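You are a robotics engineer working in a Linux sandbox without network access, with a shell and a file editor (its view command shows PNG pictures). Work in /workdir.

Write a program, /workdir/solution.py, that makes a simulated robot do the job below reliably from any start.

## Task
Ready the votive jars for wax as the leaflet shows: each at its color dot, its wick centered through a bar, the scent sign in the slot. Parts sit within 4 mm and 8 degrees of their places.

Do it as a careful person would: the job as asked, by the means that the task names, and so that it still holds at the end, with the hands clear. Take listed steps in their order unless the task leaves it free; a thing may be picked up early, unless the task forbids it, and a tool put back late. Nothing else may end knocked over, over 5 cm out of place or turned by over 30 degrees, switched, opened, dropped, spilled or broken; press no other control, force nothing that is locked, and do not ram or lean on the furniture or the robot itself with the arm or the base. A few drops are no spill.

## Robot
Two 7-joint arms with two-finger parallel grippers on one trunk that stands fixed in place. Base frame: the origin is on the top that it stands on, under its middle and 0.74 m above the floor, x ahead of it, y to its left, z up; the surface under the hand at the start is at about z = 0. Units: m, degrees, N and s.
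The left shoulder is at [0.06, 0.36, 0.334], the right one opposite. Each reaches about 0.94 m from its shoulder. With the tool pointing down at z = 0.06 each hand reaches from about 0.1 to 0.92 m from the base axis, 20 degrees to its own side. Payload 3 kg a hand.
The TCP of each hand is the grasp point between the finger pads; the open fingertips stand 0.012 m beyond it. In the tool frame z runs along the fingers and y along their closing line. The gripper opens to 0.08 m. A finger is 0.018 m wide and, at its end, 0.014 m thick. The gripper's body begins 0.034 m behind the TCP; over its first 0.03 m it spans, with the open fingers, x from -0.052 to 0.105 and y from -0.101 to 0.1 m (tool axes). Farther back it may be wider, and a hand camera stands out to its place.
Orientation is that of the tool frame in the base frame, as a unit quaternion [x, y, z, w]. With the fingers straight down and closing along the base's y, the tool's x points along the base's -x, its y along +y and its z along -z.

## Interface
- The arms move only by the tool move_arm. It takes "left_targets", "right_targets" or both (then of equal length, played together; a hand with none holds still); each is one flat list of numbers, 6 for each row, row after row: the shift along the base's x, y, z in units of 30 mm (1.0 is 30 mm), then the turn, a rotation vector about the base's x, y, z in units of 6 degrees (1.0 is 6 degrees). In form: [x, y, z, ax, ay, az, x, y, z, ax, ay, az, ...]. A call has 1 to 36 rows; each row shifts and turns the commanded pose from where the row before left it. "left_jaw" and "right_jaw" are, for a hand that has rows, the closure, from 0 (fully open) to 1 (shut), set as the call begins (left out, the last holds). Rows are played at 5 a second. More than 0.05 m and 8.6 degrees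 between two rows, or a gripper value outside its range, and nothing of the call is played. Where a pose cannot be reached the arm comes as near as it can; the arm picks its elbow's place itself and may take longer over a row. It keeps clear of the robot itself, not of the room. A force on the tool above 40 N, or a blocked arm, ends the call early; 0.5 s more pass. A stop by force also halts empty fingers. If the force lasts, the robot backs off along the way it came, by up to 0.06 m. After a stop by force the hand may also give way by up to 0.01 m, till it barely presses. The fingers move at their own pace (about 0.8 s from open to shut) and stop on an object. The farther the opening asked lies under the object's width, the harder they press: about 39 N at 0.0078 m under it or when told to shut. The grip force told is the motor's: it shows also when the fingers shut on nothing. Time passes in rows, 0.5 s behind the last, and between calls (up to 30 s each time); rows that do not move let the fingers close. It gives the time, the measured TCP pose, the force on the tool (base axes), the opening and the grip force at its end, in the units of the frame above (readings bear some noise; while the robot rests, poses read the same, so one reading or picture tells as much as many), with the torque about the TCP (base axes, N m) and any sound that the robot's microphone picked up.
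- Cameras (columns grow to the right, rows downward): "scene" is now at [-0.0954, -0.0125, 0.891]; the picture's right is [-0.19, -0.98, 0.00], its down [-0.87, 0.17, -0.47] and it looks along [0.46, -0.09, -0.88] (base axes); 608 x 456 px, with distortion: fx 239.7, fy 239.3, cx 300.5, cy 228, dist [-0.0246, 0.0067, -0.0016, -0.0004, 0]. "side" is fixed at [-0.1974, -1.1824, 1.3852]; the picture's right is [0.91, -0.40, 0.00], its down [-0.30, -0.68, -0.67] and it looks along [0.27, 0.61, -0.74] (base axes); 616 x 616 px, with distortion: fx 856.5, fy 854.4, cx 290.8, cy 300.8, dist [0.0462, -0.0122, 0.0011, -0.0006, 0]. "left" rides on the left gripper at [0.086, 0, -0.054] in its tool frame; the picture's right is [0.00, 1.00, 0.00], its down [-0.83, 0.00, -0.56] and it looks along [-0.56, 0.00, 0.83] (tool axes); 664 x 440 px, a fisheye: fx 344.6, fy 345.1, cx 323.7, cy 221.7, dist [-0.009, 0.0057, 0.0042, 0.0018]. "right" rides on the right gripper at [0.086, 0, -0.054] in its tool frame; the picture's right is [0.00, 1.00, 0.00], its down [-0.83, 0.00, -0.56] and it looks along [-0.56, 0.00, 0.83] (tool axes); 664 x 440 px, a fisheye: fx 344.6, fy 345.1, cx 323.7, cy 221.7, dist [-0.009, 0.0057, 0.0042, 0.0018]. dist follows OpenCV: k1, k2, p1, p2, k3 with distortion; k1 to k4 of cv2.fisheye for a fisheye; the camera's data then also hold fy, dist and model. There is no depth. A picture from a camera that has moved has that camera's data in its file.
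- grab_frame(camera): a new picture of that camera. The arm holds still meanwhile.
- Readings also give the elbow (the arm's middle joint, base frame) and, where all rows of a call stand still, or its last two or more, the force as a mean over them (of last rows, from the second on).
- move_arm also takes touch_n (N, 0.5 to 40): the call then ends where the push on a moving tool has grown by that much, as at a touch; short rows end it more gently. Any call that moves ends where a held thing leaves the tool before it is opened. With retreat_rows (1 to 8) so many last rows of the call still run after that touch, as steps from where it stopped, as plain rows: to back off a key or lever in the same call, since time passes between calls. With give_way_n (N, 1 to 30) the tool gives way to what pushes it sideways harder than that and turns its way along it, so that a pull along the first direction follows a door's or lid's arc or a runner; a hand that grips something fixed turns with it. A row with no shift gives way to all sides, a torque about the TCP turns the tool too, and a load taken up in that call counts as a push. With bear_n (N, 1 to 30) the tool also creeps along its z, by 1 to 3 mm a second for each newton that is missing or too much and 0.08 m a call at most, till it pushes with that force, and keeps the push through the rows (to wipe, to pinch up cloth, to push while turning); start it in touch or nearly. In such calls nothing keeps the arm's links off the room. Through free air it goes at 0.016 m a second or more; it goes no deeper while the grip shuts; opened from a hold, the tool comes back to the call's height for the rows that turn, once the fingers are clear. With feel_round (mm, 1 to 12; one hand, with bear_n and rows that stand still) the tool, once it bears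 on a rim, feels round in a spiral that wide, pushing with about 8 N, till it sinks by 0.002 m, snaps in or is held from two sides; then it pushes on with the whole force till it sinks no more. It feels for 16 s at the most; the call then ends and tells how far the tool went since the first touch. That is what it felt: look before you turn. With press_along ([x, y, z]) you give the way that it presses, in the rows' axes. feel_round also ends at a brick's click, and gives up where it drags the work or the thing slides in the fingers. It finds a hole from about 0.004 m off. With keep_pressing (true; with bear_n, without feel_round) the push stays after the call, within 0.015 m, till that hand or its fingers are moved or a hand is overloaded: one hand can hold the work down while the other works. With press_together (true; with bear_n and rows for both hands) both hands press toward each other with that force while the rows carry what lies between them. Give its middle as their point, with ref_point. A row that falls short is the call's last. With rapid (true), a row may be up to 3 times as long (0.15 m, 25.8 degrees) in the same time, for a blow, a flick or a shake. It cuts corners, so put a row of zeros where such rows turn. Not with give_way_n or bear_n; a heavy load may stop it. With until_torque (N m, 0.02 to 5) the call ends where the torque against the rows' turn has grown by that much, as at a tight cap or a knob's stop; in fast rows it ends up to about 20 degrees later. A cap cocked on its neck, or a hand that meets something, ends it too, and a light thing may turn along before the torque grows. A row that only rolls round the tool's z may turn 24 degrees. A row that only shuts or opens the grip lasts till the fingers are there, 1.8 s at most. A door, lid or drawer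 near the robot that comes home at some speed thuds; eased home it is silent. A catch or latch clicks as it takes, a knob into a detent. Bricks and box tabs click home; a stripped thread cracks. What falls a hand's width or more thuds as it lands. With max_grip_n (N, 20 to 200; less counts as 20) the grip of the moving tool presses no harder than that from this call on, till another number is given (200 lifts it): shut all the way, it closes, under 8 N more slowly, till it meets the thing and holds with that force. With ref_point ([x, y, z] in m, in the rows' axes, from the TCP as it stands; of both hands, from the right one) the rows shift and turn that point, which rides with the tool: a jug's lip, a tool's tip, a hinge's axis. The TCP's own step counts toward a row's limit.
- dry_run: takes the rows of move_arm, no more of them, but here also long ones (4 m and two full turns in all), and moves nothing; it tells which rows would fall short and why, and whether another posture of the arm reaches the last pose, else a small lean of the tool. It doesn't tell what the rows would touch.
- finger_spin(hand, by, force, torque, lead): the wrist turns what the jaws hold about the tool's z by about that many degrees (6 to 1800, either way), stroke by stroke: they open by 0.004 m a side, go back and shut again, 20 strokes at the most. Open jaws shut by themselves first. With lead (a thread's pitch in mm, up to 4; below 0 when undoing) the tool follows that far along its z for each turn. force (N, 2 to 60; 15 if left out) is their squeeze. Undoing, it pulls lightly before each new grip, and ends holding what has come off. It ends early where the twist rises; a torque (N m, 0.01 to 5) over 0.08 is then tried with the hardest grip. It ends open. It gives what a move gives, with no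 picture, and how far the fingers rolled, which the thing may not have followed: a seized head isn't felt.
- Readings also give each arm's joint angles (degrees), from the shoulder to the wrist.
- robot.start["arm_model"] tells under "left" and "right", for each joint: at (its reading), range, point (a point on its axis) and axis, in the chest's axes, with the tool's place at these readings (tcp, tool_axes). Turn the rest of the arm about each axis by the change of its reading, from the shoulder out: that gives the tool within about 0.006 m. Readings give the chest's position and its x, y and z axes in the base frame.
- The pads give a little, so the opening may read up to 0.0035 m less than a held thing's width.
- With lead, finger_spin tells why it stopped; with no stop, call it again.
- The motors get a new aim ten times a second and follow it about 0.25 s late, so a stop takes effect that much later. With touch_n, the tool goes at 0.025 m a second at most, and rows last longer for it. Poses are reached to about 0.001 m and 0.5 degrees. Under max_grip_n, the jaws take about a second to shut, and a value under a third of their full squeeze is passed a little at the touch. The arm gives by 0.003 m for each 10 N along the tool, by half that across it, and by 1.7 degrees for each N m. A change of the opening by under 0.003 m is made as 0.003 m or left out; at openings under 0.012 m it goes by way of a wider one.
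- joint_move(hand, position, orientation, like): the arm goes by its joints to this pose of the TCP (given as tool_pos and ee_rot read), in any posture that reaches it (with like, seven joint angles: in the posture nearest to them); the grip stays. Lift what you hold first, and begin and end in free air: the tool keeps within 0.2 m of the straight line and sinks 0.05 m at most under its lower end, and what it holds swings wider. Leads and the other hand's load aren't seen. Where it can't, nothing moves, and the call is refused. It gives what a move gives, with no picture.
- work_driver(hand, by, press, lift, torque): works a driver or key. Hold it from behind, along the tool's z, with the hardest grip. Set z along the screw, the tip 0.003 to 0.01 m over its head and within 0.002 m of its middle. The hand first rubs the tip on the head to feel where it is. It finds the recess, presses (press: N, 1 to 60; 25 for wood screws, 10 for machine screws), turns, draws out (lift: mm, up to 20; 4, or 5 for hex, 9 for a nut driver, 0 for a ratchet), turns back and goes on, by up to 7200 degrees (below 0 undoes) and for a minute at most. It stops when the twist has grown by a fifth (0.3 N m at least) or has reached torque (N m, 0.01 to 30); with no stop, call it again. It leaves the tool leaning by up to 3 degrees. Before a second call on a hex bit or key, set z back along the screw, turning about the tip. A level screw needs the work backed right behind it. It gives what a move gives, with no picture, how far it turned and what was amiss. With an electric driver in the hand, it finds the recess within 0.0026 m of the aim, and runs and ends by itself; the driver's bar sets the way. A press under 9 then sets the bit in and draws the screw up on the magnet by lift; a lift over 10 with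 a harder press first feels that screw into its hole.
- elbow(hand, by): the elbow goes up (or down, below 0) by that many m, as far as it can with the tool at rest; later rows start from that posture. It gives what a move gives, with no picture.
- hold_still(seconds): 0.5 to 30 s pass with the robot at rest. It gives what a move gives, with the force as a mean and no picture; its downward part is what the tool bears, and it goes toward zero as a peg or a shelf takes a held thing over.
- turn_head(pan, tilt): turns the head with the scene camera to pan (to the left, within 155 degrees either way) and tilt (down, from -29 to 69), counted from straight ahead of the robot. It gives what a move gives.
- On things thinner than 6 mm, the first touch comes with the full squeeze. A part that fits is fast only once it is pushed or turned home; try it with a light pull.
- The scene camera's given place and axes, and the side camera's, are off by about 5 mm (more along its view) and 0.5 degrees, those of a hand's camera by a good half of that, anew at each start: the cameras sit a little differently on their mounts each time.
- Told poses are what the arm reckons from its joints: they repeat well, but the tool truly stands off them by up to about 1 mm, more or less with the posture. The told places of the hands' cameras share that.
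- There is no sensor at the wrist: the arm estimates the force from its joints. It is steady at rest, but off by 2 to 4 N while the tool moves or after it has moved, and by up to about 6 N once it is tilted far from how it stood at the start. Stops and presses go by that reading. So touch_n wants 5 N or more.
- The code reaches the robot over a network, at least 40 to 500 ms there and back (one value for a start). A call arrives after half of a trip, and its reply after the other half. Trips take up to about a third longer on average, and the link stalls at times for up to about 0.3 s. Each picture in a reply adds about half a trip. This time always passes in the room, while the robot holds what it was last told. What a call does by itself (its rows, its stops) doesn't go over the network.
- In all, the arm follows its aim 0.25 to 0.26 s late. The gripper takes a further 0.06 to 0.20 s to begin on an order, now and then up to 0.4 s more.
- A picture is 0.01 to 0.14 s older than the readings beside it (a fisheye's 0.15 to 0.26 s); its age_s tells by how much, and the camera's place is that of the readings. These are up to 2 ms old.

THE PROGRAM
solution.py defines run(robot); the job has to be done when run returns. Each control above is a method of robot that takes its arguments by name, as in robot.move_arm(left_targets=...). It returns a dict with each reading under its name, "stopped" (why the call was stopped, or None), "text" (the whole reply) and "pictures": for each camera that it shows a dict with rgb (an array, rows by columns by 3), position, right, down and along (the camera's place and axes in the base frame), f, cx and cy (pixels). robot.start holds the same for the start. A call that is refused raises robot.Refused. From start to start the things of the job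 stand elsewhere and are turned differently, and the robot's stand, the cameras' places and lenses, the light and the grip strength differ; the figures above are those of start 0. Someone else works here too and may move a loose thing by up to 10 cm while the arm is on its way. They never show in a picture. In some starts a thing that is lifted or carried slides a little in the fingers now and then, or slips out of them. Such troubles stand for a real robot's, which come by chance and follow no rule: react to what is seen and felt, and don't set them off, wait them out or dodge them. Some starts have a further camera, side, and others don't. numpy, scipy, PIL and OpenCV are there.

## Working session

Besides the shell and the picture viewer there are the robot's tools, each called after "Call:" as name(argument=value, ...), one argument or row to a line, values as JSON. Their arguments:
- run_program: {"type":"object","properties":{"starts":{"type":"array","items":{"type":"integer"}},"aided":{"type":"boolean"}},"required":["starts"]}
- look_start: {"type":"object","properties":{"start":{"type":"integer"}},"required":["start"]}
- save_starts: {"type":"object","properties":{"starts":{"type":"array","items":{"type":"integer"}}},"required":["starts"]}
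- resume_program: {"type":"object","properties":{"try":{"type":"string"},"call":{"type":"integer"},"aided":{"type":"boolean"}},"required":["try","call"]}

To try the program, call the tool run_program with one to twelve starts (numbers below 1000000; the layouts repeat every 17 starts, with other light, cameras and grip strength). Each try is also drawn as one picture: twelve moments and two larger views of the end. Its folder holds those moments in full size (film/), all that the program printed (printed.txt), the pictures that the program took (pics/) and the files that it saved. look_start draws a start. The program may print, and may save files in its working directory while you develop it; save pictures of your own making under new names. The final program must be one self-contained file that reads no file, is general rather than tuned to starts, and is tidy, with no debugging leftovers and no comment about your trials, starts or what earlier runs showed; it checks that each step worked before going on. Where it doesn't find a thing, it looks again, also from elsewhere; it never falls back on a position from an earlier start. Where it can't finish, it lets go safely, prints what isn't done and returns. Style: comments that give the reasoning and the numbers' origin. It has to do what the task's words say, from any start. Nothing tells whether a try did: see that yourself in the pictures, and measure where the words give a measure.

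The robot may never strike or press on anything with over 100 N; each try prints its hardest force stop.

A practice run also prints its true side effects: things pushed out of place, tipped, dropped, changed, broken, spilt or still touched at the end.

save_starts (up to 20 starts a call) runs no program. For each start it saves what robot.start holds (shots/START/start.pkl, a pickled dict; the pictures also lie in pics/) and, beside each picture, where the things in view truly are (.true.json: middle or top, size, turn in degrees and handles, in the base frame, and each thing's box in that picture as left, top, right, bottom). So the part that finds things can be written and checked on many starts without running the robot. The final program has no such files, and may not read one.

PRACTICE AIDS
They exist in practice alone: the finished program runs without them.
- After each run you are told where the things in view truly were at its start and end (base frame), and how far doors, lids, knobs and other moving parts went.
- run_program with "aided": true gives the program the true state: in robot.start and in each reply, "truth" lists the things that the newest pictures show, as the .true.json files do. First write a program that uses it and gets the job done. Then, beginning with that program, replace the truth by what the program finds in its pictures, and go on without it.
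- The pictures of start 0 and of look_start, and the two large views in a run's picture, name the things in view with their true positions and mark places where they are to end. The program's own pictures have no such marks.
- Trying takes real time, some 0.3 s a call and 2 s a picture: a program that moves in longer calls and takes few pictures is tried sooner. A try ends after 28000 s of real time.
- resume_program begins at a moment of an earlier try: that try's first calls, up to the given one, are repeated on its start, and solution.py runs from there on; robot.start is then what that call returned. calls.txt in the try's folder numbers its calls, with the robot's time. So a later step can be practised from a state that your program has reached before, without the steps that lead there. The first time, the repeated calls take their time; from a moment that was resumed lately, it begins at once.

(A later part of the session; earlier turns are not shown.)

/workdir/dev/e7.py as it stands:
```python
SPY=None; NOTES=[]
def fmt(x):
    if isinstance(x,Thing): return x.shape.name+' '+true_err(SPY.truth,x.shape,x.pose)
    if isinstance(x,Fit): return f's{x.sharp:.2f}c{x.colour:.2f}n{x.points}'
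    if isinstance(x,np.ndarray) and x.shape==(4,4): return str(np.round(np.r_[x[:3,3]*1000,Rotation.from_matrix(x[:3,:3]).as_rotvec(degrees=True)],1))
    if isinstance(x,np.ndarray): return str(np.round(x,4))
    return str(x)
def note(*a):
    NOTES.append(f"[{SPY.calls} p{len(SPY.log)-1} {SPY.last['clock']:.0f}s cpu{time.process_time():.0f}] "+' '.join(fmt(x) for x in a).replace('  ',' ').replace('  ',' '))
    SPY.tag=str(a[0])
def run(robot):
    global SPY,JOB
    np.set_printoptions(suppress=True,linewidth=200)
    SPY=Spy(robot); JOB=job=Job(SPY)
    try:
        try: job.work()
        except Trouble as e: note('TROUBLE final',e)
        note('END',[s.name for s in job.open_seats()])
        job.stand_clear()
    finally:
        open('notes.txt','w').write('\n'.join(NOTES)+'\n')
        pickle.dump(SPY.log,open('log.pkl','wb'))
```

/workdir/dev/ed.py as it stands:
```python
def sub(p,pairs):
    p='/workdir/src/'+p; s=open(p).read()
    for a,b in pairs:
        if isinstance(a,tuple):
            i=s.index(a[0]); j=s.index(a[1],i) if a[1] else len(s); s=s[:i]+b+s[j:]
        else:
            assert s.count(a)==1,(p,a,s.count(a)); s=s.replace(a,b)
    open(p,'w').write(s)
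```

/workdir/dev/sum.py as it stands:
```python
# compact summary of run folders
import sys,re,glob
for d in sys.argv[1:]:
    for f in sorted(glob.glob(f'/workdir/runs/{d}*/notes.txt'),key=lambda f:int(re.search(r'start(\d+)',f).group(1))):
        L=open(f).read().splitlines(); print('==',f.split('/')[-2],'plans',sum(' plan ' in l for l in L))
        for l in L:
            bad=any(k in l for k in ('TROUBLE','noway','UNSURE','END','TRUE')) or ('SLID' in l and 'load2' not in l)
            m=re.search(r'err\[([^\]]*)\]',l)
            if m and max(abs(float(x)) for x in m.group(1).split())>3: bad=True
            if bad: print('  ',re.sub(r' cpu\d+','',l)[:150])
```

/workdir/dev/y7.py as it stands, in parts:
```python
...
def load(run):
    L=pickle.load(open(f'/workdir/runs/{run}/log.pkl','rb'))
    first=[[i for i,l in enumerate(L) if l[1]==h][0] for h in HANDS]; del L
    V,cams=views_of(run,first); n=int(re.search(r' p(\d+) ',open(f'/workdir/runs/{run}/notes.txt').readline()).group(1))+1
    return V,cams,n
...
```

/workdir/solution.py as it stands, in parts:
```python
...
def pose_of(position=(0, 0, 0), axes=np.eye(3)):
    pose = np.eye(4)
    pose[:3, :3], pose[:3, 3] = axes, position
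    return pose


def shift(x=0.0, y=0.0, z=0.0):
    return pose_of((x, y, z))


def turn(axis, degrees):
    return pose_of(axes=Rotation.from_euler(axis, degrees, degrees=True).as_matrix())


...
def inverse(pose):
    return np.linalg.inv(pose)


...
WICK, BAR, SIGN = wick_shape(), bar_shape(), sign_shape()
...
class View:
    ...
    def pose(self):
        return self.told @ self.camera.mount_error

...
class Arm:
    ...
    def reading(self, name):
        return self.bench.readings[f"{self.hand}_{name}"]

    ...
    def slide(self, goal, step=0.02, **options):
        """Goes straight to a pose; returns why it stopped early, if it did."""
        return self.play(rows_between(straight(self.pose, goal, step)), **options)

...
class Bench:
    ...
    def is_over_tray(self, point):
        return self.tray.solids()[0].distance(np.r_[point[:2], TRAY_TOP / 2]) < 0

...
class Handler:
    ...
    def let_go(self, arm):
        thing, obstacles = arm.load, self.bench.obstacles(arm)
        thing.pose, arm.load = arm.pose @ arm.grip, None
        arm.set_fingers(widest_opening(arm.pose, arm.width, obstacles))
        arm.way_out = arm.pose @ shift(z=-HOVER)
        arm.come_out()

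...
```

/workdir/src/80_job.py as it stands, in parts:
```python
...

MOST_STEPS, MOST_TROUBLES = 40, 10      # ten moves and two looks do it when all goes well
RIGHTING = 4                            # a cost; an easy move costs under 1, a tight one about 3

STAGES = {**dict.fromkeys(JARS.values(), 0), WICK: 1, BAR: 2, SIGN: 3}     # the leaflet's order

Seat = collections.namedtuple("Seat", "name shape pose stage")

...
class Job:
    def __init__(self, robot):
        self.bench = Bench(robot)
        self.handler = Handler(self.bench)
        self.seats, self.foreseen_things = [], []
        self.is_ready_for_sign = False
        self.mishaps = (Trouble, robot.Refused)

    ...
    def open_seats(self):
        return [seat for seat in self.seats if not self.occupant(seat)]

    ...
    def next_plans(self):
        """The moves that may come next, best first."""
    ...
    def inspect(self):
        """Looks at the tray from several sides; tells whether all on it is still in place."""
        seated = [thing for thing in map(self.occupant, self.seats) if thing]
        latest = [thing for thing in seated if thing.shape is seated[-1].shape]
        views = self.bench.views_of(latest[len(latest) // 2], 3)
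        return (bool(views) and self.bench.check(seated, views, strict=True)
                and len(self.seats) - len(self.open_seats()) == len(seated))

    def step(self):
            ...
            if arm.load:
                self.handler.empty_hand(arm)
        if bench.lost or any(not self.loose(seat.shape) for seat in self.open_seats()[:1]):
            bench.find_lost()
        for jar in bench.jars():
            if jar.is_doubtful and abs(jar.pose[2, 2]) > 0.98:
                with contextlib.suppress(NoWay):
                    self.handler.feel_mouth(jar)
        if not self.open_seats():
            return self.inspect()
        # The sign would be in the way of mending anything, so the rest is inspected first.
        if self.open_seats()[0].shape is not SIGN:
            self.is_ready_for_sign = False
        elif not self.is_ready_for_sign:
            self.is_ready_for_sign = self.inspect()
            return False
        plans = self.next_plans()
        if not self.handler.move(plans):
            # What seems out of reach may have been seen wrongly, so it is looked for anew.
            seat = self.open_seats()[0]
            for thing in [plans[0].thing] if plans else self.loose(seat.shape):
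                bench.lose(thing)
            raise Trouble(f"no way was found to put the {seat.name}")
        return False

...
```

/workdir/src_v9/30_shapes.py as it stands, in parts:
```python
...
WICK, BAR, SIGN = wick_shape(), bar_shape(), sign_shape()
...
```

```bash
cd /workdir/dev; python3 sum.py 046; for s in 106 107 69 79; do grep -c unwind ../runs/046_start$s/notes.txt; grep -c joint_move ../runs/046_start$s/calls.txt; done; grep unwind ../runs/046_start79/notes.txt | head -40 | cut -c1-220; grep -B1 joint_move ../runs/046_start79/calls.txt | head -20 | cut -c1-200
```

```text
== 046_start69 plans 11
   [134 p26 202s] refit blue jar err[40.9 34.3 -0. ] t0/0 s0.07c-0.11n108 GONE
   [151 p30 223s] refit blue jar err[40.9 34.3 -0. ] t0/0 s0.10c-0.14n474 GONE
   [391 p77 597s] END []
== 046_start79 plans 11
   [286 p56 467s] refit bar err[-11.1 67.3 -0. ] y-2.4 t0/0 s0.00c0.00n66 GONE
   [304 p60 491s] refit bar err[-11.1 67.3 -0. ] y-2.4 t0/0 s0.01c0.00n265 GONE
   [386 p76 611s] END []
== 046_start106 plans 10
   [268 p54 388s] TRUE slide wick bar [ 0.5 -0.7 1.6] tilt 1 at [ 0.349 -0.121 0.12 ]
   [376 p71 530s] END []
== 046_start107 plans 12
   [134 p25 183s] noway the right arm would fall short of the blue jar
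   [137 p25 184s] noway the right arm would fall short of the blue jar
   [370 p71 508s] END []
14
10
23
16
14
6
18
8
[8 p-1 11s cpu3] unwind right [-19.4 -25.6 14.7 113.7 2.8 120.8 -6.8] 0.61 [ 0.6 -24.5 -0.4 113.7 -0.1 120.6 0.3] [ 0.3603 -0.36 0.5197]
[9 p-1 12s cpu3] unwind right [ 0.2 -24.8 0. 113.9 -0.2 120.2 0.2] 0.0 [ 0.2 -24.8 0. 113.9 -0.2 120.2 0.2] [ 0.3605 -0.3598 0.5201]
[47 p8 62s cpu6] unwind left [ 34.3 3.8 5.3 110.6 20.1 92.8 35.6] 0.12 [ 38.2 3.8 1.3 110.6 20.3 92.9 35.4] [0.3812 0.0013 0.3478]
[49 p8 67s cpu6] unwind left [ 14.7 -37.3 -15.1 145.1 -10.5 64. 5.7] 0.93 [ -1.3 -35.9 -1.5 145.3 -0.7 63.1 -2.6] [0.4445 0.3799 0.3946]
[50 p8 69s cpu6] unwind left [ -1.4 -36. -1.5 145.3 -0.6 63.1 -2.6] 0.09 [ -1.4 -36. -1.5 145.3 -0.6 63.1 -2.6] [0.4444 0.3799 0.3947]
[126 p25 202s cpu41] unwind right [ -8. -24.6 6.1 113.6 1.1 120.7 -2.8] 0.25 [ -0. -24.4 -0. 113.6 -0.1 120.7 -0. ] [ 0.3601 -0.3598 0.5204]
[127 p25 203s cpu41] unwind right [ -0.9 -24.5 0.7 113.7 0.1 120.7 -0.4] 0.03 [ -0.9 -24.5 0.7 113.7 0.1 120.7 -0.4] [ 0.3601 -0.36 0.5203]
[177 p35 289s cpu53] unwind left [ 30.8 14.4 25.3 130.8 9.8 45.4 48.5] 0.56 [ 51. 13.1 5.2 130.5 16.6 46.4 43.7] [ 0.3149 -0.0706 0.1462]
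[178 p35 295s cpu53] unwind left [ 48.9 13.3 7.3 130.5 15.9 46.3 44.1] 0.16 [ 56.9 13.2 -0.7 130.4 18.4 46.8 42.4] [ 0.315 -0.0711 0.146 ]
[180 p35 299s cpu53] unwind left [ 40.2 34.7 29.6 113.5 -9.4 20.6 -33.7] 0.98 [ 53.8 31.5 16.6 113.5 9.8 20.6 -47. ] [ 0.2816 -0.2671 0.1296]
[181 p35 300s cpu53] unwind left [ 52.5 31.6 17.8 113.6 8.1 20.5 -45.8] 0.56 [ 68.6 30.4 1.9 112.6 26.8 22.9 -58.5] [ 0.2813 -0.2672 0.1303]
[182 p35 301s cpu53] unwind left [ 66.4 30.5 4.1 112.4 23.9 22.9 -56.4] 0.12 [ 70.2 30.5 0.3 112.1 27.8 23.7 -59. ] [ 0.2817 -0.2676 0.1301]
[252 p50 410s cpu60] unwind left [ 64.5 21.7 1.2 120.8 -0.4 37.3 66.2] 0.03 [ 64.5 21.7 1.2 120.8 -0.4 37.3 66.2] [ 0.2993 -0.1698 0.1356]
[299 p59 484s cpu63] unwind left [ 50. 12.7 26.6 131. -9.2 38.2 -20.1] 0.59 [ 70.2 11.4 6.6 131.1 -2.2 37.8 -25.1] [ 0.1814 -0.1551 0.1659]
[300 p59 486s cpu63] unwind left [ 67.8 11.4 8.8 131.1 -2.8 37.8 -24.6] 0.2 [ 75.8 11.3 0.9 131.1 -0.2 37.8 -26.4] [ 0.182 -0.1549 0.1661]
[335 p67 544s cpu69] unwind left [ 59.7 -9.7 -9.8 151.6 30.7 31.6 -86.4] 0.22 [ 51.8 -9.5 -1.8 151.4 32.8 32.3 -87.9] [0.3295 0.0061 0.2151]
[337 p67 547s cpu69] unwind left [ 47.6 -34.5 16.8 167.3 20.1 27.3 -14. ] 0.83 [ 61.7 -33.6 -1.2 167.9 -0.2 25.8 -0. ] [0.2451 0.0286 0.2693]
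[338 p67 548s cpu69] unwind left [ 60.8 -33.7 0. 167.8 1.1 25.9 -1. ] 0.0 [ 60.8 -33.7 0. 167.8 1.1 25.9 -1. ] [0.2452 0.0284 0.2697]
8 10.7 s move_arm
9 12.3 s joint_move
--
49 66.9 s move_arm
50 69.1 s joint_move
--
126 201.7 s move_arm
127 202.9 s joint_move
--
177 289.4 s grab_frame
178 294.6 s joint_move
--
180 298.6 s move_arm
181 300.1 s joint_move
182 301.4 s joint_move
--
299 484.3 s grab_frame
300 486.1 s joint_move
--
337 547.0 s move_arm
```

```bash
cd /workdir/dev; cat > e12.py <<'E'

# rehearsal: the first wick / bar is let go askew, then the program goes on by itself
CFG={'done':False}
_lower=Handler.lower
def lower(self,arm,aim,rise):
    shape=arm.load.shape; y=self.bench.tray.pose[1,3]; mode=CFG['mode']
    if not CFG['done'] and self.bench.is_over_tray(aim[:3,3]):
        if mode in 'AB' and shape is WICK:
            CFG['done']=True; note('STAGE',mode)
            arm.way_out=None
            tilt=turn('z',70 if mode=='A' else 200)@turn('y',17)@turn('z',-70 if mode=='A' else -200)
            P=shift(*aim[:3,3]+(0,0,0.012))@tilt@pose_of(axes=aim[:3,:3])
            P=shift(*-0.5*0.03*tilt[:2,2])@P
            arm.slide(shift(z=0.03)@aim@inverse(arm.grip),0.006); arm.slide(P@inverse(arm.grip),0.004,touch_n=8)
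            t=arm.load; self.let_go(arm); arm.load=t; arm.width=1
            return 0
        if mode in 'CD' and shape is BAR:
            CFG['done']=True; note('STAGE',mode)
            off=shift(0.004,0.0045) if mode=='C' else shift(-0.012,-0.003)
            arm.way_out=None
            arm.slide(shift(z=rise)@aim@off@inverse(arm.grip)); 
            arm.slide(shift(z=0.03)@aim@off@inverse(arm.grip),0.002,touch_n=25)
            arm.slide(shift(z=0.004)@aim@off@inverse(arm.grip),0.002,touch_n=25)
            note('staged',arm.reading('wrist_force'),(arm.pose@arm.grip-aim)[:3,3])
            return 0
    return _lower(self,arm,aim,rise)
Handler.lower=lower
_run=run
def run(robot):
    x=robot.start['left_tool_pos']
    CFG['mode']={0.58:'A',0.64:'B',0.54:'C',0.56:'D',0.63:'A',0.6:'B',0.5:'C',0.67:'D'}[round(x[0],2)]
    _run(robot)
E
cd ..; cat src/*.py dev/spy.py dev/e7.py dev/e12.py > solution.py; python3 -c "import solution"
```

```text
(no output)
```

Call:
run_program(
  starts=[0,3,4,5],
  aided=true,
)

```text
start 0: the program ran to its end; ended at 948 s after 629 calls; force stops 0; side effects: none; picture: runs/047_start0/film.png
truly, at the start (base frame, m): amber votive jar middle [0.437, 0.102, 0.031], turned -127.0 degrees; tabbed wick middle [0.215, -0.281, 0.045], turned -99.0 degrees; wick bar middle [0.391, -0.345, 0.007], turned -16.0 degrees; green votive jar middle [0.487, 0.253, 0.031], turned -95.0 degrees; tabbed wick middle [0.319, -0.404, 0.045], turned -128.0 degrees; wick bar middle [0.471, -0.432, 0.007], turned -48.0 degrees; blue votive jar middle [0.238, 0.131, 0.031], turned -57.0 degrees; tabbed wick middle [0.195, -0.4, 0.006], turned -110.0 degrees; wick bar middle [0.438, -0.507, 0.007], turned 6.0 degrees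; scent sign middle [0.548, -0.323, 0.038], turned -95.0 degrees; leaflet middle [0.64, 0.004, 0.133], turned -87.0 degrees; sign block middle [0.548, -0.323, 0.013], turned -95.0 degrees; scent oil tin middle [0.699, -0.62, 0.055], turned 0.0 degrees
truly, at the end (base frame, m): amber votive jar middle [0.35, -0.021, 0.041], turned -142.0 degrees; tabbed wick middle [0.35, -0.22, 0.063], turned -103.0 degrees; wick bar middle [0.35, -0.02, 0.075], turned 0.0 degrees; green votive jar middle [0.349, -0.12, 0.041], turned -95.0 degrees; tabbed wick middle [0.35, -0.119, 0.063], turned -145.0 degrees; wick bar middle [0.35, -0.22, 0.075], turned 0.0 degrees; blue votive jar middle [0.349, -0.221, 0.041], turned -27.0 degrees; tabbed wick middle [0.349, -0.02, 0.063], turned 149.0 degrees; wick bar middle [0.349, -0.12, 0.075], turned 0.0 degrees; scent sign middle [0.407, -0.119, 0.04], turned -90.0 degrees
Trying again, since no way was found to put the wick in the green jar.

start 3: the program ran to its end; ended at 666 s after 461 calls; force stops 0; side effects: none; picture: runs/047_start3/film.png
truly, at the start (base frame, m): amber votive jar middle [0.2, 0.231, 0.031], turned 97.0 degrees; tabbed wick middle [0.266, -0.172, 0.045], turned -83.0 degrees; wick bar middle [0.348, -0.226, 0.007], turned 19.0 degrees; green votive jar middle [0.535, 0.245, 0.031], turned 94.0 degrees; tabbed wick middle [0.21, -0.3, 0.045], turned -118.0 degrees; wick bar middle [0.354, -0.309, 0.007], turned 13.0 degrees; blue votive jar middle [0.438, 0.325, 0.031], turned 43.0 degrees; tabbed wick middle [0.263, -0.235, 0.045], turned -86.0 degrees; wick bar middle [0.467, -0.413, 0.007], turned -9.0 degrees; scent sign middle [0.458, -0.292, 0.038], turned -70.0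 degrees; scent oil tin middle [0.699, -0.52, 0.055], turned 0.0 degrees; sign block middle [0.458, -0.292, 0.013], turned -70.0 degrees; leaflet middle [0.625, -0.106, 0.133], turned -96.0 degrees; soy wax box middle [0.689, 0.48, 0.07], turned -84.0 degrees
truly, at the end (base frame, m): amber votive jar middle [0.349, 0.08, 0.041], turned 97.0 degrees; tabbed wick middle [0.349, 0.08, 0.063], turned -91.0 degrees; wick bar middle [0.349, 0.079, 0.075], turned -180.0 degrees; green votive jar middle [0.348, -0.02, 0.041], turned 94.0 degrees; tabbed wick middle [0.348, -0.019, 0.063], turned -113.0 degrees; wick bar middle [0.349, -0.118, 0.075], turned 0.0 degrees; blue votive jar middle [0.349, -0.12, 0.041], turned -58.0 degrees; tabbed wick middle [0.349, -0.12, 0.063], turned -83.0 degrees; wick bar middle [0.349, -0.02, 0.075], turned 0.0 degrees; scent sign middle [0.407, -0.019, 0.04], turned -90.0 degrees

start 4: the program ran to its end; ended at 611 s after 394 calls; force stops 0; side effects: none; picture: runs/047_start4/film.png
truly, at the start (base frame, m): amber votive jar middle [0.233, 0.163, 0.031], turned -153.0 degrees; tabbed wick middle [0.229, -0.251, 0.045], turned -54.0 degrees; wick bar middle [0.354, -0.253, 0.007], turned -5.0 degrees; green votive jar middle [0.441, 0.281, 0.031], turned -145.0 degrees; tabbed wick middle [0.171, -0.226, 0.045], turned -71.0 degrees; wick bar middle [0.332, -0.348, 0.007], turned 12.0 degrees; blue votive jar middle [0.257, 0.293, 0.031], turned -28.0 degrees; tabbed wick middle [0.331, -0.397, 0.045], turned -124.0 degrees; wick bar middle [0.547, -0.39, 0.007], turned 177.0 degrees; scent sign middle [0.463, -0.292, 0.038], turned -88.0 degrees; leaflet middle [0.595, 0.003, 0.133], turned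 -98.0 degrees; sign block middle [0.463, -0.292, 0.013], turned -88.0 degrees; scent oil tin middle [0.699, -0.52, 0.055], turned 0.0 degrees
truly, at the end (base frame, m): amber votive jar middle [0.35, 0.08, 0.041], turned -93.0 degrees; tabbed wick middle [0.349, 0.08, 0.063], turned -49.0 degrees; wick bar middle [0.349, 0.079, 0.075], turned 0.0 degrees; green votive jar middle [0.349, -0.02, 0.041], turned -146.0 degrees; tabbed wick middle [0.35, -0.12, 0.063], turned -81.0 degrees; wick bar middle [0.35, -0.019, 0.075], turned -1.0 degrees; blue votive jar middle [0.349, -0.12, 0.041], turned -13.0 degrees; tabbed wick middle [0.349, -0.019, 0.063], turned -143.0 degrees; wick bar middle [0.349, -0.12, 0.075], turned 180.0 degrees; scent sign middle [0.407, -0.019, 0.04], turned -90.0 degrees

start 5: the program ran to its end; ended at 1070 s after 782 calls; force stops 0; side effects: none; picture: runs/047_start5/film.png
truly, at the start (base frame, m): amber votive jar middle [0.295, 0.233, 0.031], turned 83.0 degrees; tabbed wick middle [0.186, -0.185, 0.045], turned -123.0 degrees; wick bar middle [0.373, -0.229, 0.007], turned -19.0 degrees; green votive jar middle [0.428, 0.224, 0.031], turned 39.0 degrees; tabbed wick middle [0.248, -0.253, 0.045], turned -62.0 degrees; wick bar middle [0.336, -0.282, 0.007], turned -1.0 degrees; blue votive jar middle [0.105, 0.237, 0.031], turned -134.0 degrees; tabbed wick middle [0.123, -0.241, 0.045], turned -63.0 degrees; wick bar middle [0.345, -0.382, 0.007], turned -170.0 degrees; scent sign middle [0.45, -0.324, 0.038], turned -81.0 degrees; scent oil tin middle [0.699, -0.52, 0.055], turned 0.0 degrees; leaflet middle [0.591, -0.086, 0.133], turned -91.0 degrees; sign block middle [0.45, -0.324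, 0.013], turned -81.0 degrees
truly, at the end (base frame, m): amber votive jar middle [0.35, 0.08, 0.041], turned 127.0 degrees; tabbed wick middle [0.35, 0.08, 0.063], turned -126.0 degrees; wick bar middle [0.351, -0.019, 0.075], turned 0.0 degrees; green votive jar middle [0.35, -0.02, 0.041], turned 39.0 degrees; tabbed wick middle [0.349, -0.119, 0.063], turned -82.0 degrees; wick bar middle [0.351, -0.12, 0.075], turned 0.0 degrees; blue votive jar middle [0.349, -0.12, 0.041], turned -133.0 degrees; tabbed wick middle [0.35, -0.019, 0.063], turned -102.0 degrees; wick bar middle [0.351, 0.08, 0.075], turned 180.0 degrees; scent sign middle [0.407, -0.019, 0.04], turned -90.0 degrees
Trying again, since no way was found to put the wick in the blue jar.
```

```bash
cd /workdir/dev; for s in 0 3 4 5; do echo == $s; awk '/STAGE/{f=1} f' ../runs/047_start$s/notes.txt | grep -v -E 'unwind|tray s|down |held|load ' | sed -E 's/ cpu[0-9]+//' | cut -c1-150 | head -$([ $s = 0 -o $s = 5 ] && echo 44 || echo 16); done
```

```text
== 0
[245 p49 372s] STAGE A
[253 p50 385s] refit wick err[-0.3 -1.5 -1. ] t0/10 s0.81c-0.09n37 
[253 p50 385s] refit green jar err[ 0. 0.9 -0. ] t0/0 s0.96c0.55n102 
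[253 p50 385s] plan wick 0.49 left [ 0.2151 -0.2804 0.081 179.9986 -30.0002 0.0159] -> [ 0.3493 -0.2195 0.018 ]
[259 p51 395s] refit wick err[-0.4 -0.4 -0. ] t0/0 s0.98c0.57n56 
[263 p52 400s] refit wick err[-0.7 -0.5 -0. ] t0/0 s0.89c0.24n56 
[279 p55 425s] refit wick err[-0.1 -0.3 -0. ] t0/0 s1.00c0.14n24 
[279 p55 425s] refit blue jar err[ 1. 0.6 -0. ] t0/0 s0.89c0.51n104 
[279 p55 425s] plan wick 0.63 right [ 0.2608 0.2933 0.081 29.9963 15.0193 0.0141] -> [ 0.3493 -0.0195 0.018 ]
[286 p56 440s] refit wick err[-1. 0.3 -0. ] t0/0 s0.96c0.99n46 
[289 p57 444s] refit wick err[-0.8 0.4 -0. ] t0/0 s0.86c0.93n56 
[304 p60 469s] refit wick err[-0.3 0.6 -0. ] t0/0 s1.00c1.00n27 
[304 p60 469s] refit amber jar err[-0.3 1. -0. ] t0/0 s0.96c0.07n96 
[304 p60 469s] plan bar 0.86 right [ 0.4667 -0.5031 0.0183 6.3397 14.8438 0.0825] -> [ 0.3493 -0.1195 0.068 ]
[309 p61 475s] refit bar err[ 0.2 0.5 -0. ] y0.1 t0/0 s1.00c1.00n58 
[309 p61 475s] refit bar err[ 0. 0.9 -0. ] y-0.3 t0/0 s1.00c0.94n62 
[309 p61 475s] refit bar err[ 0.5 1.4 -0. ] y0.2 t0/0 s0.94c0.79n52 
[312 p62 479s] refit bar err[ 0.2 0.7 -0. ] y0.1 t0/0 s1.00c0.97n58 
[327 p65 502s] refit bar err[ 0.1 0.9 -0. ] y-0.1 t0/0 s1.00c1.00n52 
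[327 p65 502s] refit green jar err[-0. 0.8 -0. ] t0/0 s0.96c0.23n82 
[327 p65 502s] plan bar 0.99 right [ 0.4966 -0.4598 0.0182 -48.2663 14.9753 0.0282] -> [ 0.3493 -0.2195 0.068 ]
[332 p66 508s] refit bar err[-9. 58.9 -0. ] y-2.3 t0/0 s0.09c-0.00n58 GONE
[349 p70 527s] refit sign err[-0.1 0.4 -0. ] y0.0 t0/0 s0.95c0.87n145 
[349 p70 527s] refit bar err[ 0.5 0.7 -0. ] y-0.0 t0/0 s0.96c0.83n234 
[349 p70 527s] refit bar err[-9. 58.9 -0. ] y-2.3 t0/0 s0.14c-0.01n265 GONE
[349 p70 527s] found bar err[ 0.5 -0.3 -0. ] y-0.1 t0/0 s0.81c0.98n261
[349 p70 527s] plan bar 0.83 right [ 0.5002 -0.5108 0.0181 -46.0686 15.0888 -0.1136] -> [ 0.3493 -0.2195 0.068 ]
[354 p71 535s] refit bar err[ 0.7 0.2 -0. ] y-0.2 t0/0 s1.00c1.00n58 
[357 p72 539s] refit bar err[ 0.5 0.1 -0. ] y-0.2 t0/0 s0.98c1.00n58 
[372 p75 562s] refit bar err[-0.1 0.7 -0. ] y-0.2 t0/0 s0.96c1.00n54 
[372 p75 562s] refit blue jar err[ 0.6 0.8 -0. ] t0/0 s0.94c0.18n82 
[372 p75 562s] plan bar 1.14 right [ 0.4211 -0.3527 0.0173 -16.1187 29.9529 0.2271] -> [ 0.3493 -0.0195 0.068 ]
[377 p76 566s] refit bar err[ 0.7 0.9 -0. ] y0.1 t0/0 s1.00c0.99n58 
[380 p77 570s] refit bar err[ 0.7 0.8 -0. ] y0.0 t0/0 s1.00c0.99n58 
[395 p80 593s] refit bar err[ 0.1 1.1 -0. ] y0.1 t0/0 s0.96c0.88n55 
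[395 p80 593s] refit amber jar err[-0.3 1. -0. ] t0/0 s1.00c0.00n82 
[410 p83 609s] refit amber jar err[-0.2 1. -0. ] t0/0 s0.82c0.15n183 
[410 p83 609s] refit green jar err[-0.1 0.7 -0. ] t0/0 s0.87c0.24n217 
[410 p83 609s] refit blue jar err[ 0.4 0.7 -0. ] t0/0 s0.88c0.25n217 
[410 p83 609s] refit wick err[ 0.1 0.4 -0. ] t0/0 s0.96c0.74n67 
[410 p83 609s] refit wick err[ 3.7 -4.5 -1. ] t0/14 s0.55c0.13n40 UNSURE
[410 p83 609s] refit wick err[ 0.2 -0.7 -0. ] t0/0 s0.76c0.33n67 
[410 p83 609s] refit bar err[ 0.1 1. -0. ] y0.0 t0/0 s0.96c0.94n191 
[410 p83 609s] refit bar err[-0.1 0.9 -0. ] y-0.1 t0/0 s0.98c0.95n201 
== 3
[193 p40 284s] STAGE B
[201 p41 296s] refit wick err[ 1.8 2. -1. ] t0/10 s0.32c0.08n37 GONE
[201 p41 296s] refit blue jar err[-0.2 0.5 -0. ] t0/0 s0.96c0.44n105 
[217 p45 317s] refit green jar err[ 0. 0.5 -0. ] t0/0 s0.89c0.52n406 
[217 p45 317s] refit bar err[-0.4 -0.4 -0. ] y0.1 t0/0 s0.87c0.61n279 
[217 p45 317s] refit bar err[-0.2 -0.6 -0. ] y0.1 t0/0 s0.95c0.52n274 
[217 p45 317s] refit wick err[-0.3 -0.2 -0. ] t0/0 s0.98c0.65n152 
[217 p45 317s] refit blue jar err[-0.1 0.2 -0. ] t0/0 s0.91c0.45n416 
[217 p45 317s] refit wick err[-0.7 0.3 -1.6] t10/10 s0.51c0.10n108 s0.96c0.33n104 
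[217 p45 317s] plan wick 0.18 left [ 0.341 -0.1244 0.0979 -60.0505 -0.4942 -9.5409] -> [ 0.3488 -0.12 0.018 ]
[222 p46 328s] refit wick err[-0.1 0. -1.6] t10/10 s0.97c0.09n37 
[222 p46 328s] refit sign err[ 0.2 -1. -0. ] y-0.1 t0/0 s1.00c0.99n47 
[222 p46 328s] refit bar err[-0.1 -0.7 -0. ] y0.2 t0/0 s0.95c0.33n44 
[222 p46 328s] refit bar err[-0.2 -0.8 -0. ] y0.2 t0/0 s0.96c0.58n70 
[222 p46 328s] refit bar err[-0.2 -1.1 -0. ] y0.1 t0/0 s0.97c0.50n31 
[222 p46 328s] refit wick err[-0.2 -0.7 -0. ] t0/0 s1.00c0.61n56 
== 4
[259 p51 402s] STAGE C
[262 p51 410s] staged [0.1, -0.1, 1.0] [0.0033 0.005 0.0036]
[266 p52 414s] refit bar err[ 0.1 -0.4 -0. ] y-0.0 t0/0 s0.28c0.85n53 s0.89c0.96n56 
[266 p52 414s] refit blue jar err[ 0.1 -0.1 -0. ] t0/0 s0.99c0.23n80 
[266 p52 414s] plan bar 0.92 right [ 0.3786 -0.1159 0.0862 0.9559 14.9461 0.0298] -> [ 0.3493 -0.1201 0.068 ]
[271 p53 418s] refit bar err[ 0.1 -0.1 -0. ] y-0.1 t0/0 s0.93c0.96n57 
[271 p53 418s] refit sign err[-0.4 -0.2 -0. ] y-0.1 t0/0 s1.00c0.95n46 
[271 p53 418s] refit bar err[ 0.2 0.8 -0. ] y-0.3 t0/0 s0.99c0.71n70 
[271 p53 418s] refit bar err[-0.1 -0.1 -0. ] y-0.2 t0/0 s1.00c0.94n70 
[274 p54 423s] refit bar err[ 0.3 0.2 -0. ] y-0.1 t0/0 s0.90c0.98n58 
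[289 p57 444s] refit bar err[ 0.2 -0.1 -0. ] y-0.2 t0/0 s0.98c1.00n55 
[289 p57 444s] refit blue jar err[ 0.1 -0.1 -0. ] t0/0 s0.94c0.23n78 
[289 p57 444s] plan bar 1.86 right [ 0.3383 -0.3459 0.0198 11.4956 30.0651 0.4567] -> [ 0.3493 -0.0201 0.068 ]
[294 p58 450s] refit bar err[ 0.3 0.1 -0. ] y-0.1 t0/0 s1.00c1.00n58 
[294 p58 450s] refit bar err[ 0. -0.2 -0. ] y-0.2 t0/0 s1.00c0.89n53 
[297 p59 454s] refit bar err[ 0.3 0.2 -0. ] y0.1 t0/0 s1.00c0.99n52 
== 5
[288 p55 398s] STAGE D
[291 p55 405s] staged [0.3, 2.1, 17.6] [0.0123 0.0028 0.0057]
[295 p56 409s] refit bar err[-17.2 -1.8 -2. ] y-0.9 t0/12 s0.47c0.52n58 UNSURE
[295 p56 409s] refit wick err[13. 0.2 3. ] t0/38 s0.14c-0.01n37 GONE
[295 p56 409s] refit blue jar err[ 0.3 0.6 -0. ] t0/0 s0.80c0.53n107 
[312 p60 431s] refit green jar err[ 0.2 0.4 -0. ] t0/0 s0.91c0.55n416 
[312 p60 431s] refit bar err[ 0.8 0. -0. ] y0.2 t0/0 s0.85c0.63n261 
[312 p60 431s] refit wick err[ 0.3 -0.1 -0. ] t0/0 s0.86c0.57n149 
[312 p60 431s] refit blue jar err[ 0.8 0.4 -0. ] t0/0 s0.72c0.21n414 
[312 p60 431s] refit bar err[ 0.8 0.4 -2.1] y0.0 t12/12 s0.37c0.50n268 s0.91c0.97n266 
[312 p60 431s] refit wick err[13. 0.2 3. ] t0/38 s0.18c-0.08n57 GONE
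[312 p60 431s] found wick err[ -1.8 -29.4 -46.7] t71/38 s0.56c0.41n54
[312 p60 431s] later wick [ 0.3352 -0.1484 0.0133] inf
[312 p60 431s] plan bar 1.47 left [ 0.3861 -0.1172 0.0824 0.9558 26.753 0.2649] -> [0.46 0.2585 0. ]
[317 p61 456s] refit bar err[ 0.1 1. -2.1] y-0.3 t12/12 s0.95c1.00n58 
[317 p61 456s] refit sign err[ 0.1 -0.3 -0. ] y0.5 t0/0 s1.00c0.96n28 
[317 p61 456s] refit bar err[ 0.3 0.1 -0. ] y-1.0 t0/0 s0.96c0.35n46 
[317 p61 456s] refit bar err[ 0.6 0.3 -0. ] y-0.1 t0/0 s0.99c0.76n70 
[320 p62 460s] refit bar err[ 0.1 1.3 -2.1] y-0.3 t12/12 s0.90c0.97n58 
[335 p65 479s] refit bar err[-0.3 1. -0. ] y0.0 t0/0 s0.41c0.62n58 s0.98c1.00n58 
[335 p65 479s] TROUBLE no way was found to put the wick in the blue jar
[360 p69 510s] refit green jar err[ 0.3 0.4 -0. ] t0/0 s0.82c0.77n405 
[360 p69 510s] refit bar err[ 1. -0.2 -0. ] y0.1 t0/0 s0.91c0.68n255 
[360 p69 510s] refit wick err[ 0.2 -0.1 -0. ] t0/0 s0.84c0.77n118 
[360 p69 510s] refit blue jar err[ 0.6 0.3 -0. ] t0/0 s0.84c0.58n405 
[360 p69 510s] refit wick err[ -1.8 -28.4 -46.7] t71/37 s0.54c0.28n63 UNSURE
[360 p69 510s] found wick err[ 0.7 -0.2 -0.3] t37/37 s0.93c0.68n121
[360 p69 510s] plan wick 0.19 left [ 0.3163 -0.119 0.0886 -60.2317 -21.9138 -29.9978] -> [ 0.3498 -0.1198 0.018 ]
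[365 p70 532s] refit wick err[ 1.2 -0.7 -0.3] t37/37 s0.89c-0.16n19 
[365 p70 532s] refit sign err[-0.4 -0.9 -0. ] y1.4 t0/0 s0.96c0.72n24 
[365 p70 532s] refit bar err[ 0.4 -2.6 -0. ] y-0.7 t0/0 s0.93c0.40n71 
[365 p70 532s] refit bar err[ 1.3 -2. -0. ] y-0.2 t0/0 s0.96c0.60n69 
[384 p74 562s] refit wick err[ 0.5 0.8 -0. ] t0/0 s1.00c0.11n37 
[384 p74 562s] refit blue jar err[ 0.8 0.3 -0. ] t0/0 s0.95c0.49n105 
[384 p74 562s] plan bar 0.84 left [ 0.4891 0.255 0.0181 0.0746 15.0654 -0.2181] -> [ 0.3498 -0.1198 0.068 ]
[389 p75 568s] refit bar err[ 35.7 -82. -0. ] y8.0 t0/0 s0.02c-0.00n58 GONE
[418 p79 599s] refit bar err[ 35.7 -82. -0. ] y8.0 t0/0 s0.03c-0.00n264 GONE
[418 p79 599s] found bar err[ 0.6 0.6 -0. ] y-0.4 t0/0 s0.95c0.82n276
[418 p79 599s] plan bar 0.99 left [ 0.4538 0.3334 0.0181 -8.3267 15.0535 -0.154 ] -> [ 0.3498 -0.1198 0.068 ]
[423 p80 606s] refit bar err[-0.1 1.2 -0. ] y-0.5 t0/0 s1.00c1.00n58 
[426 p81 610s] refit bar err[-0.2 1.4 -0. ] y-0.5 t0/0 s1.00c1.00n58 
[441 p84 633s] refit bar err[ 0.1 0. -0. ] y0.2 t0/0 s0.98c0.98n52 
[441 p84 633s] refit blue jar err[ 0.5 0. -0. ] t0/0 s0.99c0.25n84 
[441 p84 633s] plan bar 2.05 left [ 0.4083 -0.2429 0.0186 -19.2471 -0.1617 -0.0744] -> [ 0.3497 -0.0198 0.068 ]
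```

```bash
cd /workdir/dev; awk '/^\[410/{f=1} f' ../runs/047_start0/notes.txt | grep -v -E 'unwind|tray s|down |held|load |refit (amber|blue|green) jar|refit bar.*t0/0 s(0.9|1)|refit sign' | sed -E 's/ cpu[0-9]+//' | cut -c1-150 | head -60
```

```text
[410 p83 609s] refit wick err[ 0.1 0.4 -0. ] t0/0 s0.96c0.74n67 
[410 p83 609s] refit wick err[ 3.7 -4.5 -1. ] t0/14 s0.55c0.13n40 UNSURE
[410 p83 609s] refit wick err[ 0.2 -0.7 -0. ] t0/0 s0.76c0.33n67 
[426 p87 634s] refit wick err[ 0.5 -0.5 -0. ] t0/0 s0.87c0.38n68 
[426 p87 634s] refit wick err[-0.3 0.5 -0. ] t0/0 s0.94c0.67n69 
[426 p87 634s] refit wick err[ 3.7 -4.5 -1. ] t0/14 s0.50c-0.08n68 UNSURE
[481 p99 710s] refit wick err[ 0.4 -0.5 -0. ] t0/0 s0.86c0.52n73 
[481 p99 710s] refit wick err[ 0.3 0.5 -0. ] t0/0 s0.88c0.74n50 
[481 p99 710s] found wick err[ -9.8 23.9 -42.5] t84/0 s0.59c0.39n41
[481 p99 710s] later wick [0.3392 0.0039 0.0205] inf
[481 p99 710s] plan bar 1.6 right [ 0.3784 -0.1202 0.0862 -0.092 15.0143 0.002 ] -> [0.4 0.1723 0. ]
[504 p104 762s] TROUBLE no way was found to put the wick in the green jar
[521 p108 785s] refit wick err[ 0.1 1.1 -0. ] t0/0 s0.87c0.36n70 
[521 p108 785s] refit wick err[ -9.8 23.9 -42.5] t84/0 s0.27c0.17n75 GONE
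[521 p108 785s] found wick err[ 0.3 -0.7 -1.6] t32/32 s0.90c0.76n100
[521 p108 785s] plan wick 0.48 right [ 0.3384 -0.088 0.091 124.788 14.6189 -12.3304] -> [ 0.3493 -0.1195 0.018 ]
[526 p109 806s] refit wick err[-0.9 0. -1.6] t32/32 s0.81c0.62n47 
[529 p110 810s] refit wick err[-1.1 0.2 -1.6] t32/32 s0.93c0.80n46 
[545 p113 838s] refit wick err[ 0.2 -0.1 -0. ] t0/0 s1.00c1.00n29 
[545 p113 838s] plan bar 0.81 right [ 0.4209 0.1936 0.0182 44.7681 14.9849 0.0054] -> [ 0.3493 -0.1195 0.068 ]
[583 p121 890s] refit wick err[ 0. 0.7 -0. ] t0/0 s0.93c0.77n59 
[583 p121 890s] refit wick err[-0.1 -0.3 -0. ] t0/0 s0.83c0.60n46 
[583 p121 890s] refit wick err[ 0.5 -0.5 -0. ] t0/0 s0.85c0.23n68 
[583 p121 890s] plan sign 2.1 right [ 0.5505 -0.2903 0.0718 85.0503 15.0621 -0.0891] -> [ 0.4076 -0.1195 0.01 ]
[601 p125 913s] lean 10 1.0 0.010437711728292363
[609 p125 924s] shortfall 2.3
[627 p129 944s] refit wick err[ 0.1 0.3 -0. ] t0/0 s0.80c0.76n45 
[627 p129 944s] refit wick err[ 0. -0.8 -0. ] t0/0 s0.90c0.59n60 
[627 p129 944s] refit wick err[ 0.3 -0.4 -0. ] t0/0 s0.89c0.30n35 
[627 p129 944s] END []
```

```bash
cd /workdir/dev; python3 - <<'E'
from ed import sub
sub('80_job.py',[
(('''        if not self.open_seats():
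            return self.inspect()''','''        plans = self.next_plans()'''),
'''        # Each stage is inspected before the next can hide a fault or hinder its mending.
        stage = min((seat.stage for seat in self.open_seats()), default=ALL_STAGES)
        if self.sound_stages < stage:
            self.sound_stages = stage if self.inspect() else self.sound_stages
            return self.sound_stages == ALL_STAGES
        self.sound_stages = stage
'''),
("        self.is_ready_for_sign = False\n","        self.sound_stages = 0\n"),
("MOST_STEPS, MOST_TROUBLES = 40, 10      # ten moves and two looks do it when all goes well",
 "MOST_STEPS, MOST_TROUBLES = 50, 10      # ten moves and four inspections do it if all goes well"),
("BAR: 2, SIGN: 3}     # the leaflet's order\n","BAR: 2, SIGN: 3}     # the leaflet's order\nALL_STAGES = 4\n"),
])
E
bash build.sh; sed -n '/def inspect/,/def work/p' ../src/80_job.py
```

```text
    def inspect(self):
        """Looks at the tray from several sides; tells whether all on it is still in place."""
        seated = [thing for thing in map(self.occupant, self.seats) if thing]
        latest = [thing for thing in seated if thing.shape is seated[-1].shape]
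        views = self.bench.views_of(latest[len(latest) // 2], 3)
        return (bool(views) and self.bench.check(seated, views, strict=True)
                and len(self.seats) - len(self.open_seats()) == len(seated))

    def step(self):
        """Does the next thing that is needed; tells whether the job is done."""
        bench = self.bench
        if not self.seats:
            self.seats = seats_on(*bench.survey())
            if bench.missing():
                bench.find_lost()
        for arm in bench.arms:
            if arm.load:
                self.handler.empty_hand(arm)
        if bench.lost or any(not self.loose(seat.shape) for seat in self.open_seats()[:1]):
            bench.find_lost()
        for jar in bench.jars():
            if jar.is_doubtful and abs(jar.pose[2, 2]) > 0.98:
                with contextlib.suppress(NoWay):
                    self.handler.feel_mouth(jar)
        # Each stage is inspected before the next can hide a fault or hinder its mending.
        stage = min((seat.stage for seat in self.open_seats()), default=ALL_STAGES)
        if self.sound_stages < stage:
            self.sound_stages = stage if self.inspect() else self.sound_stages
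            return self.sound_stages == ALL_STAGES
        self.sound_stages = stage
        plans = self.next_plans()
        if not self.handler.move(plans):
            # What seems out of reach may have been seen wrongly, so it is looked for anew.
            seat = self.open_seats()[0]
            for thing in [plans[0].thing] if plans else self.loose(seat.shape):
                bench.lose(thing)
            raise Trouble(f"no way was found to put the {seat.name}")
        return False

    def work(self):
```

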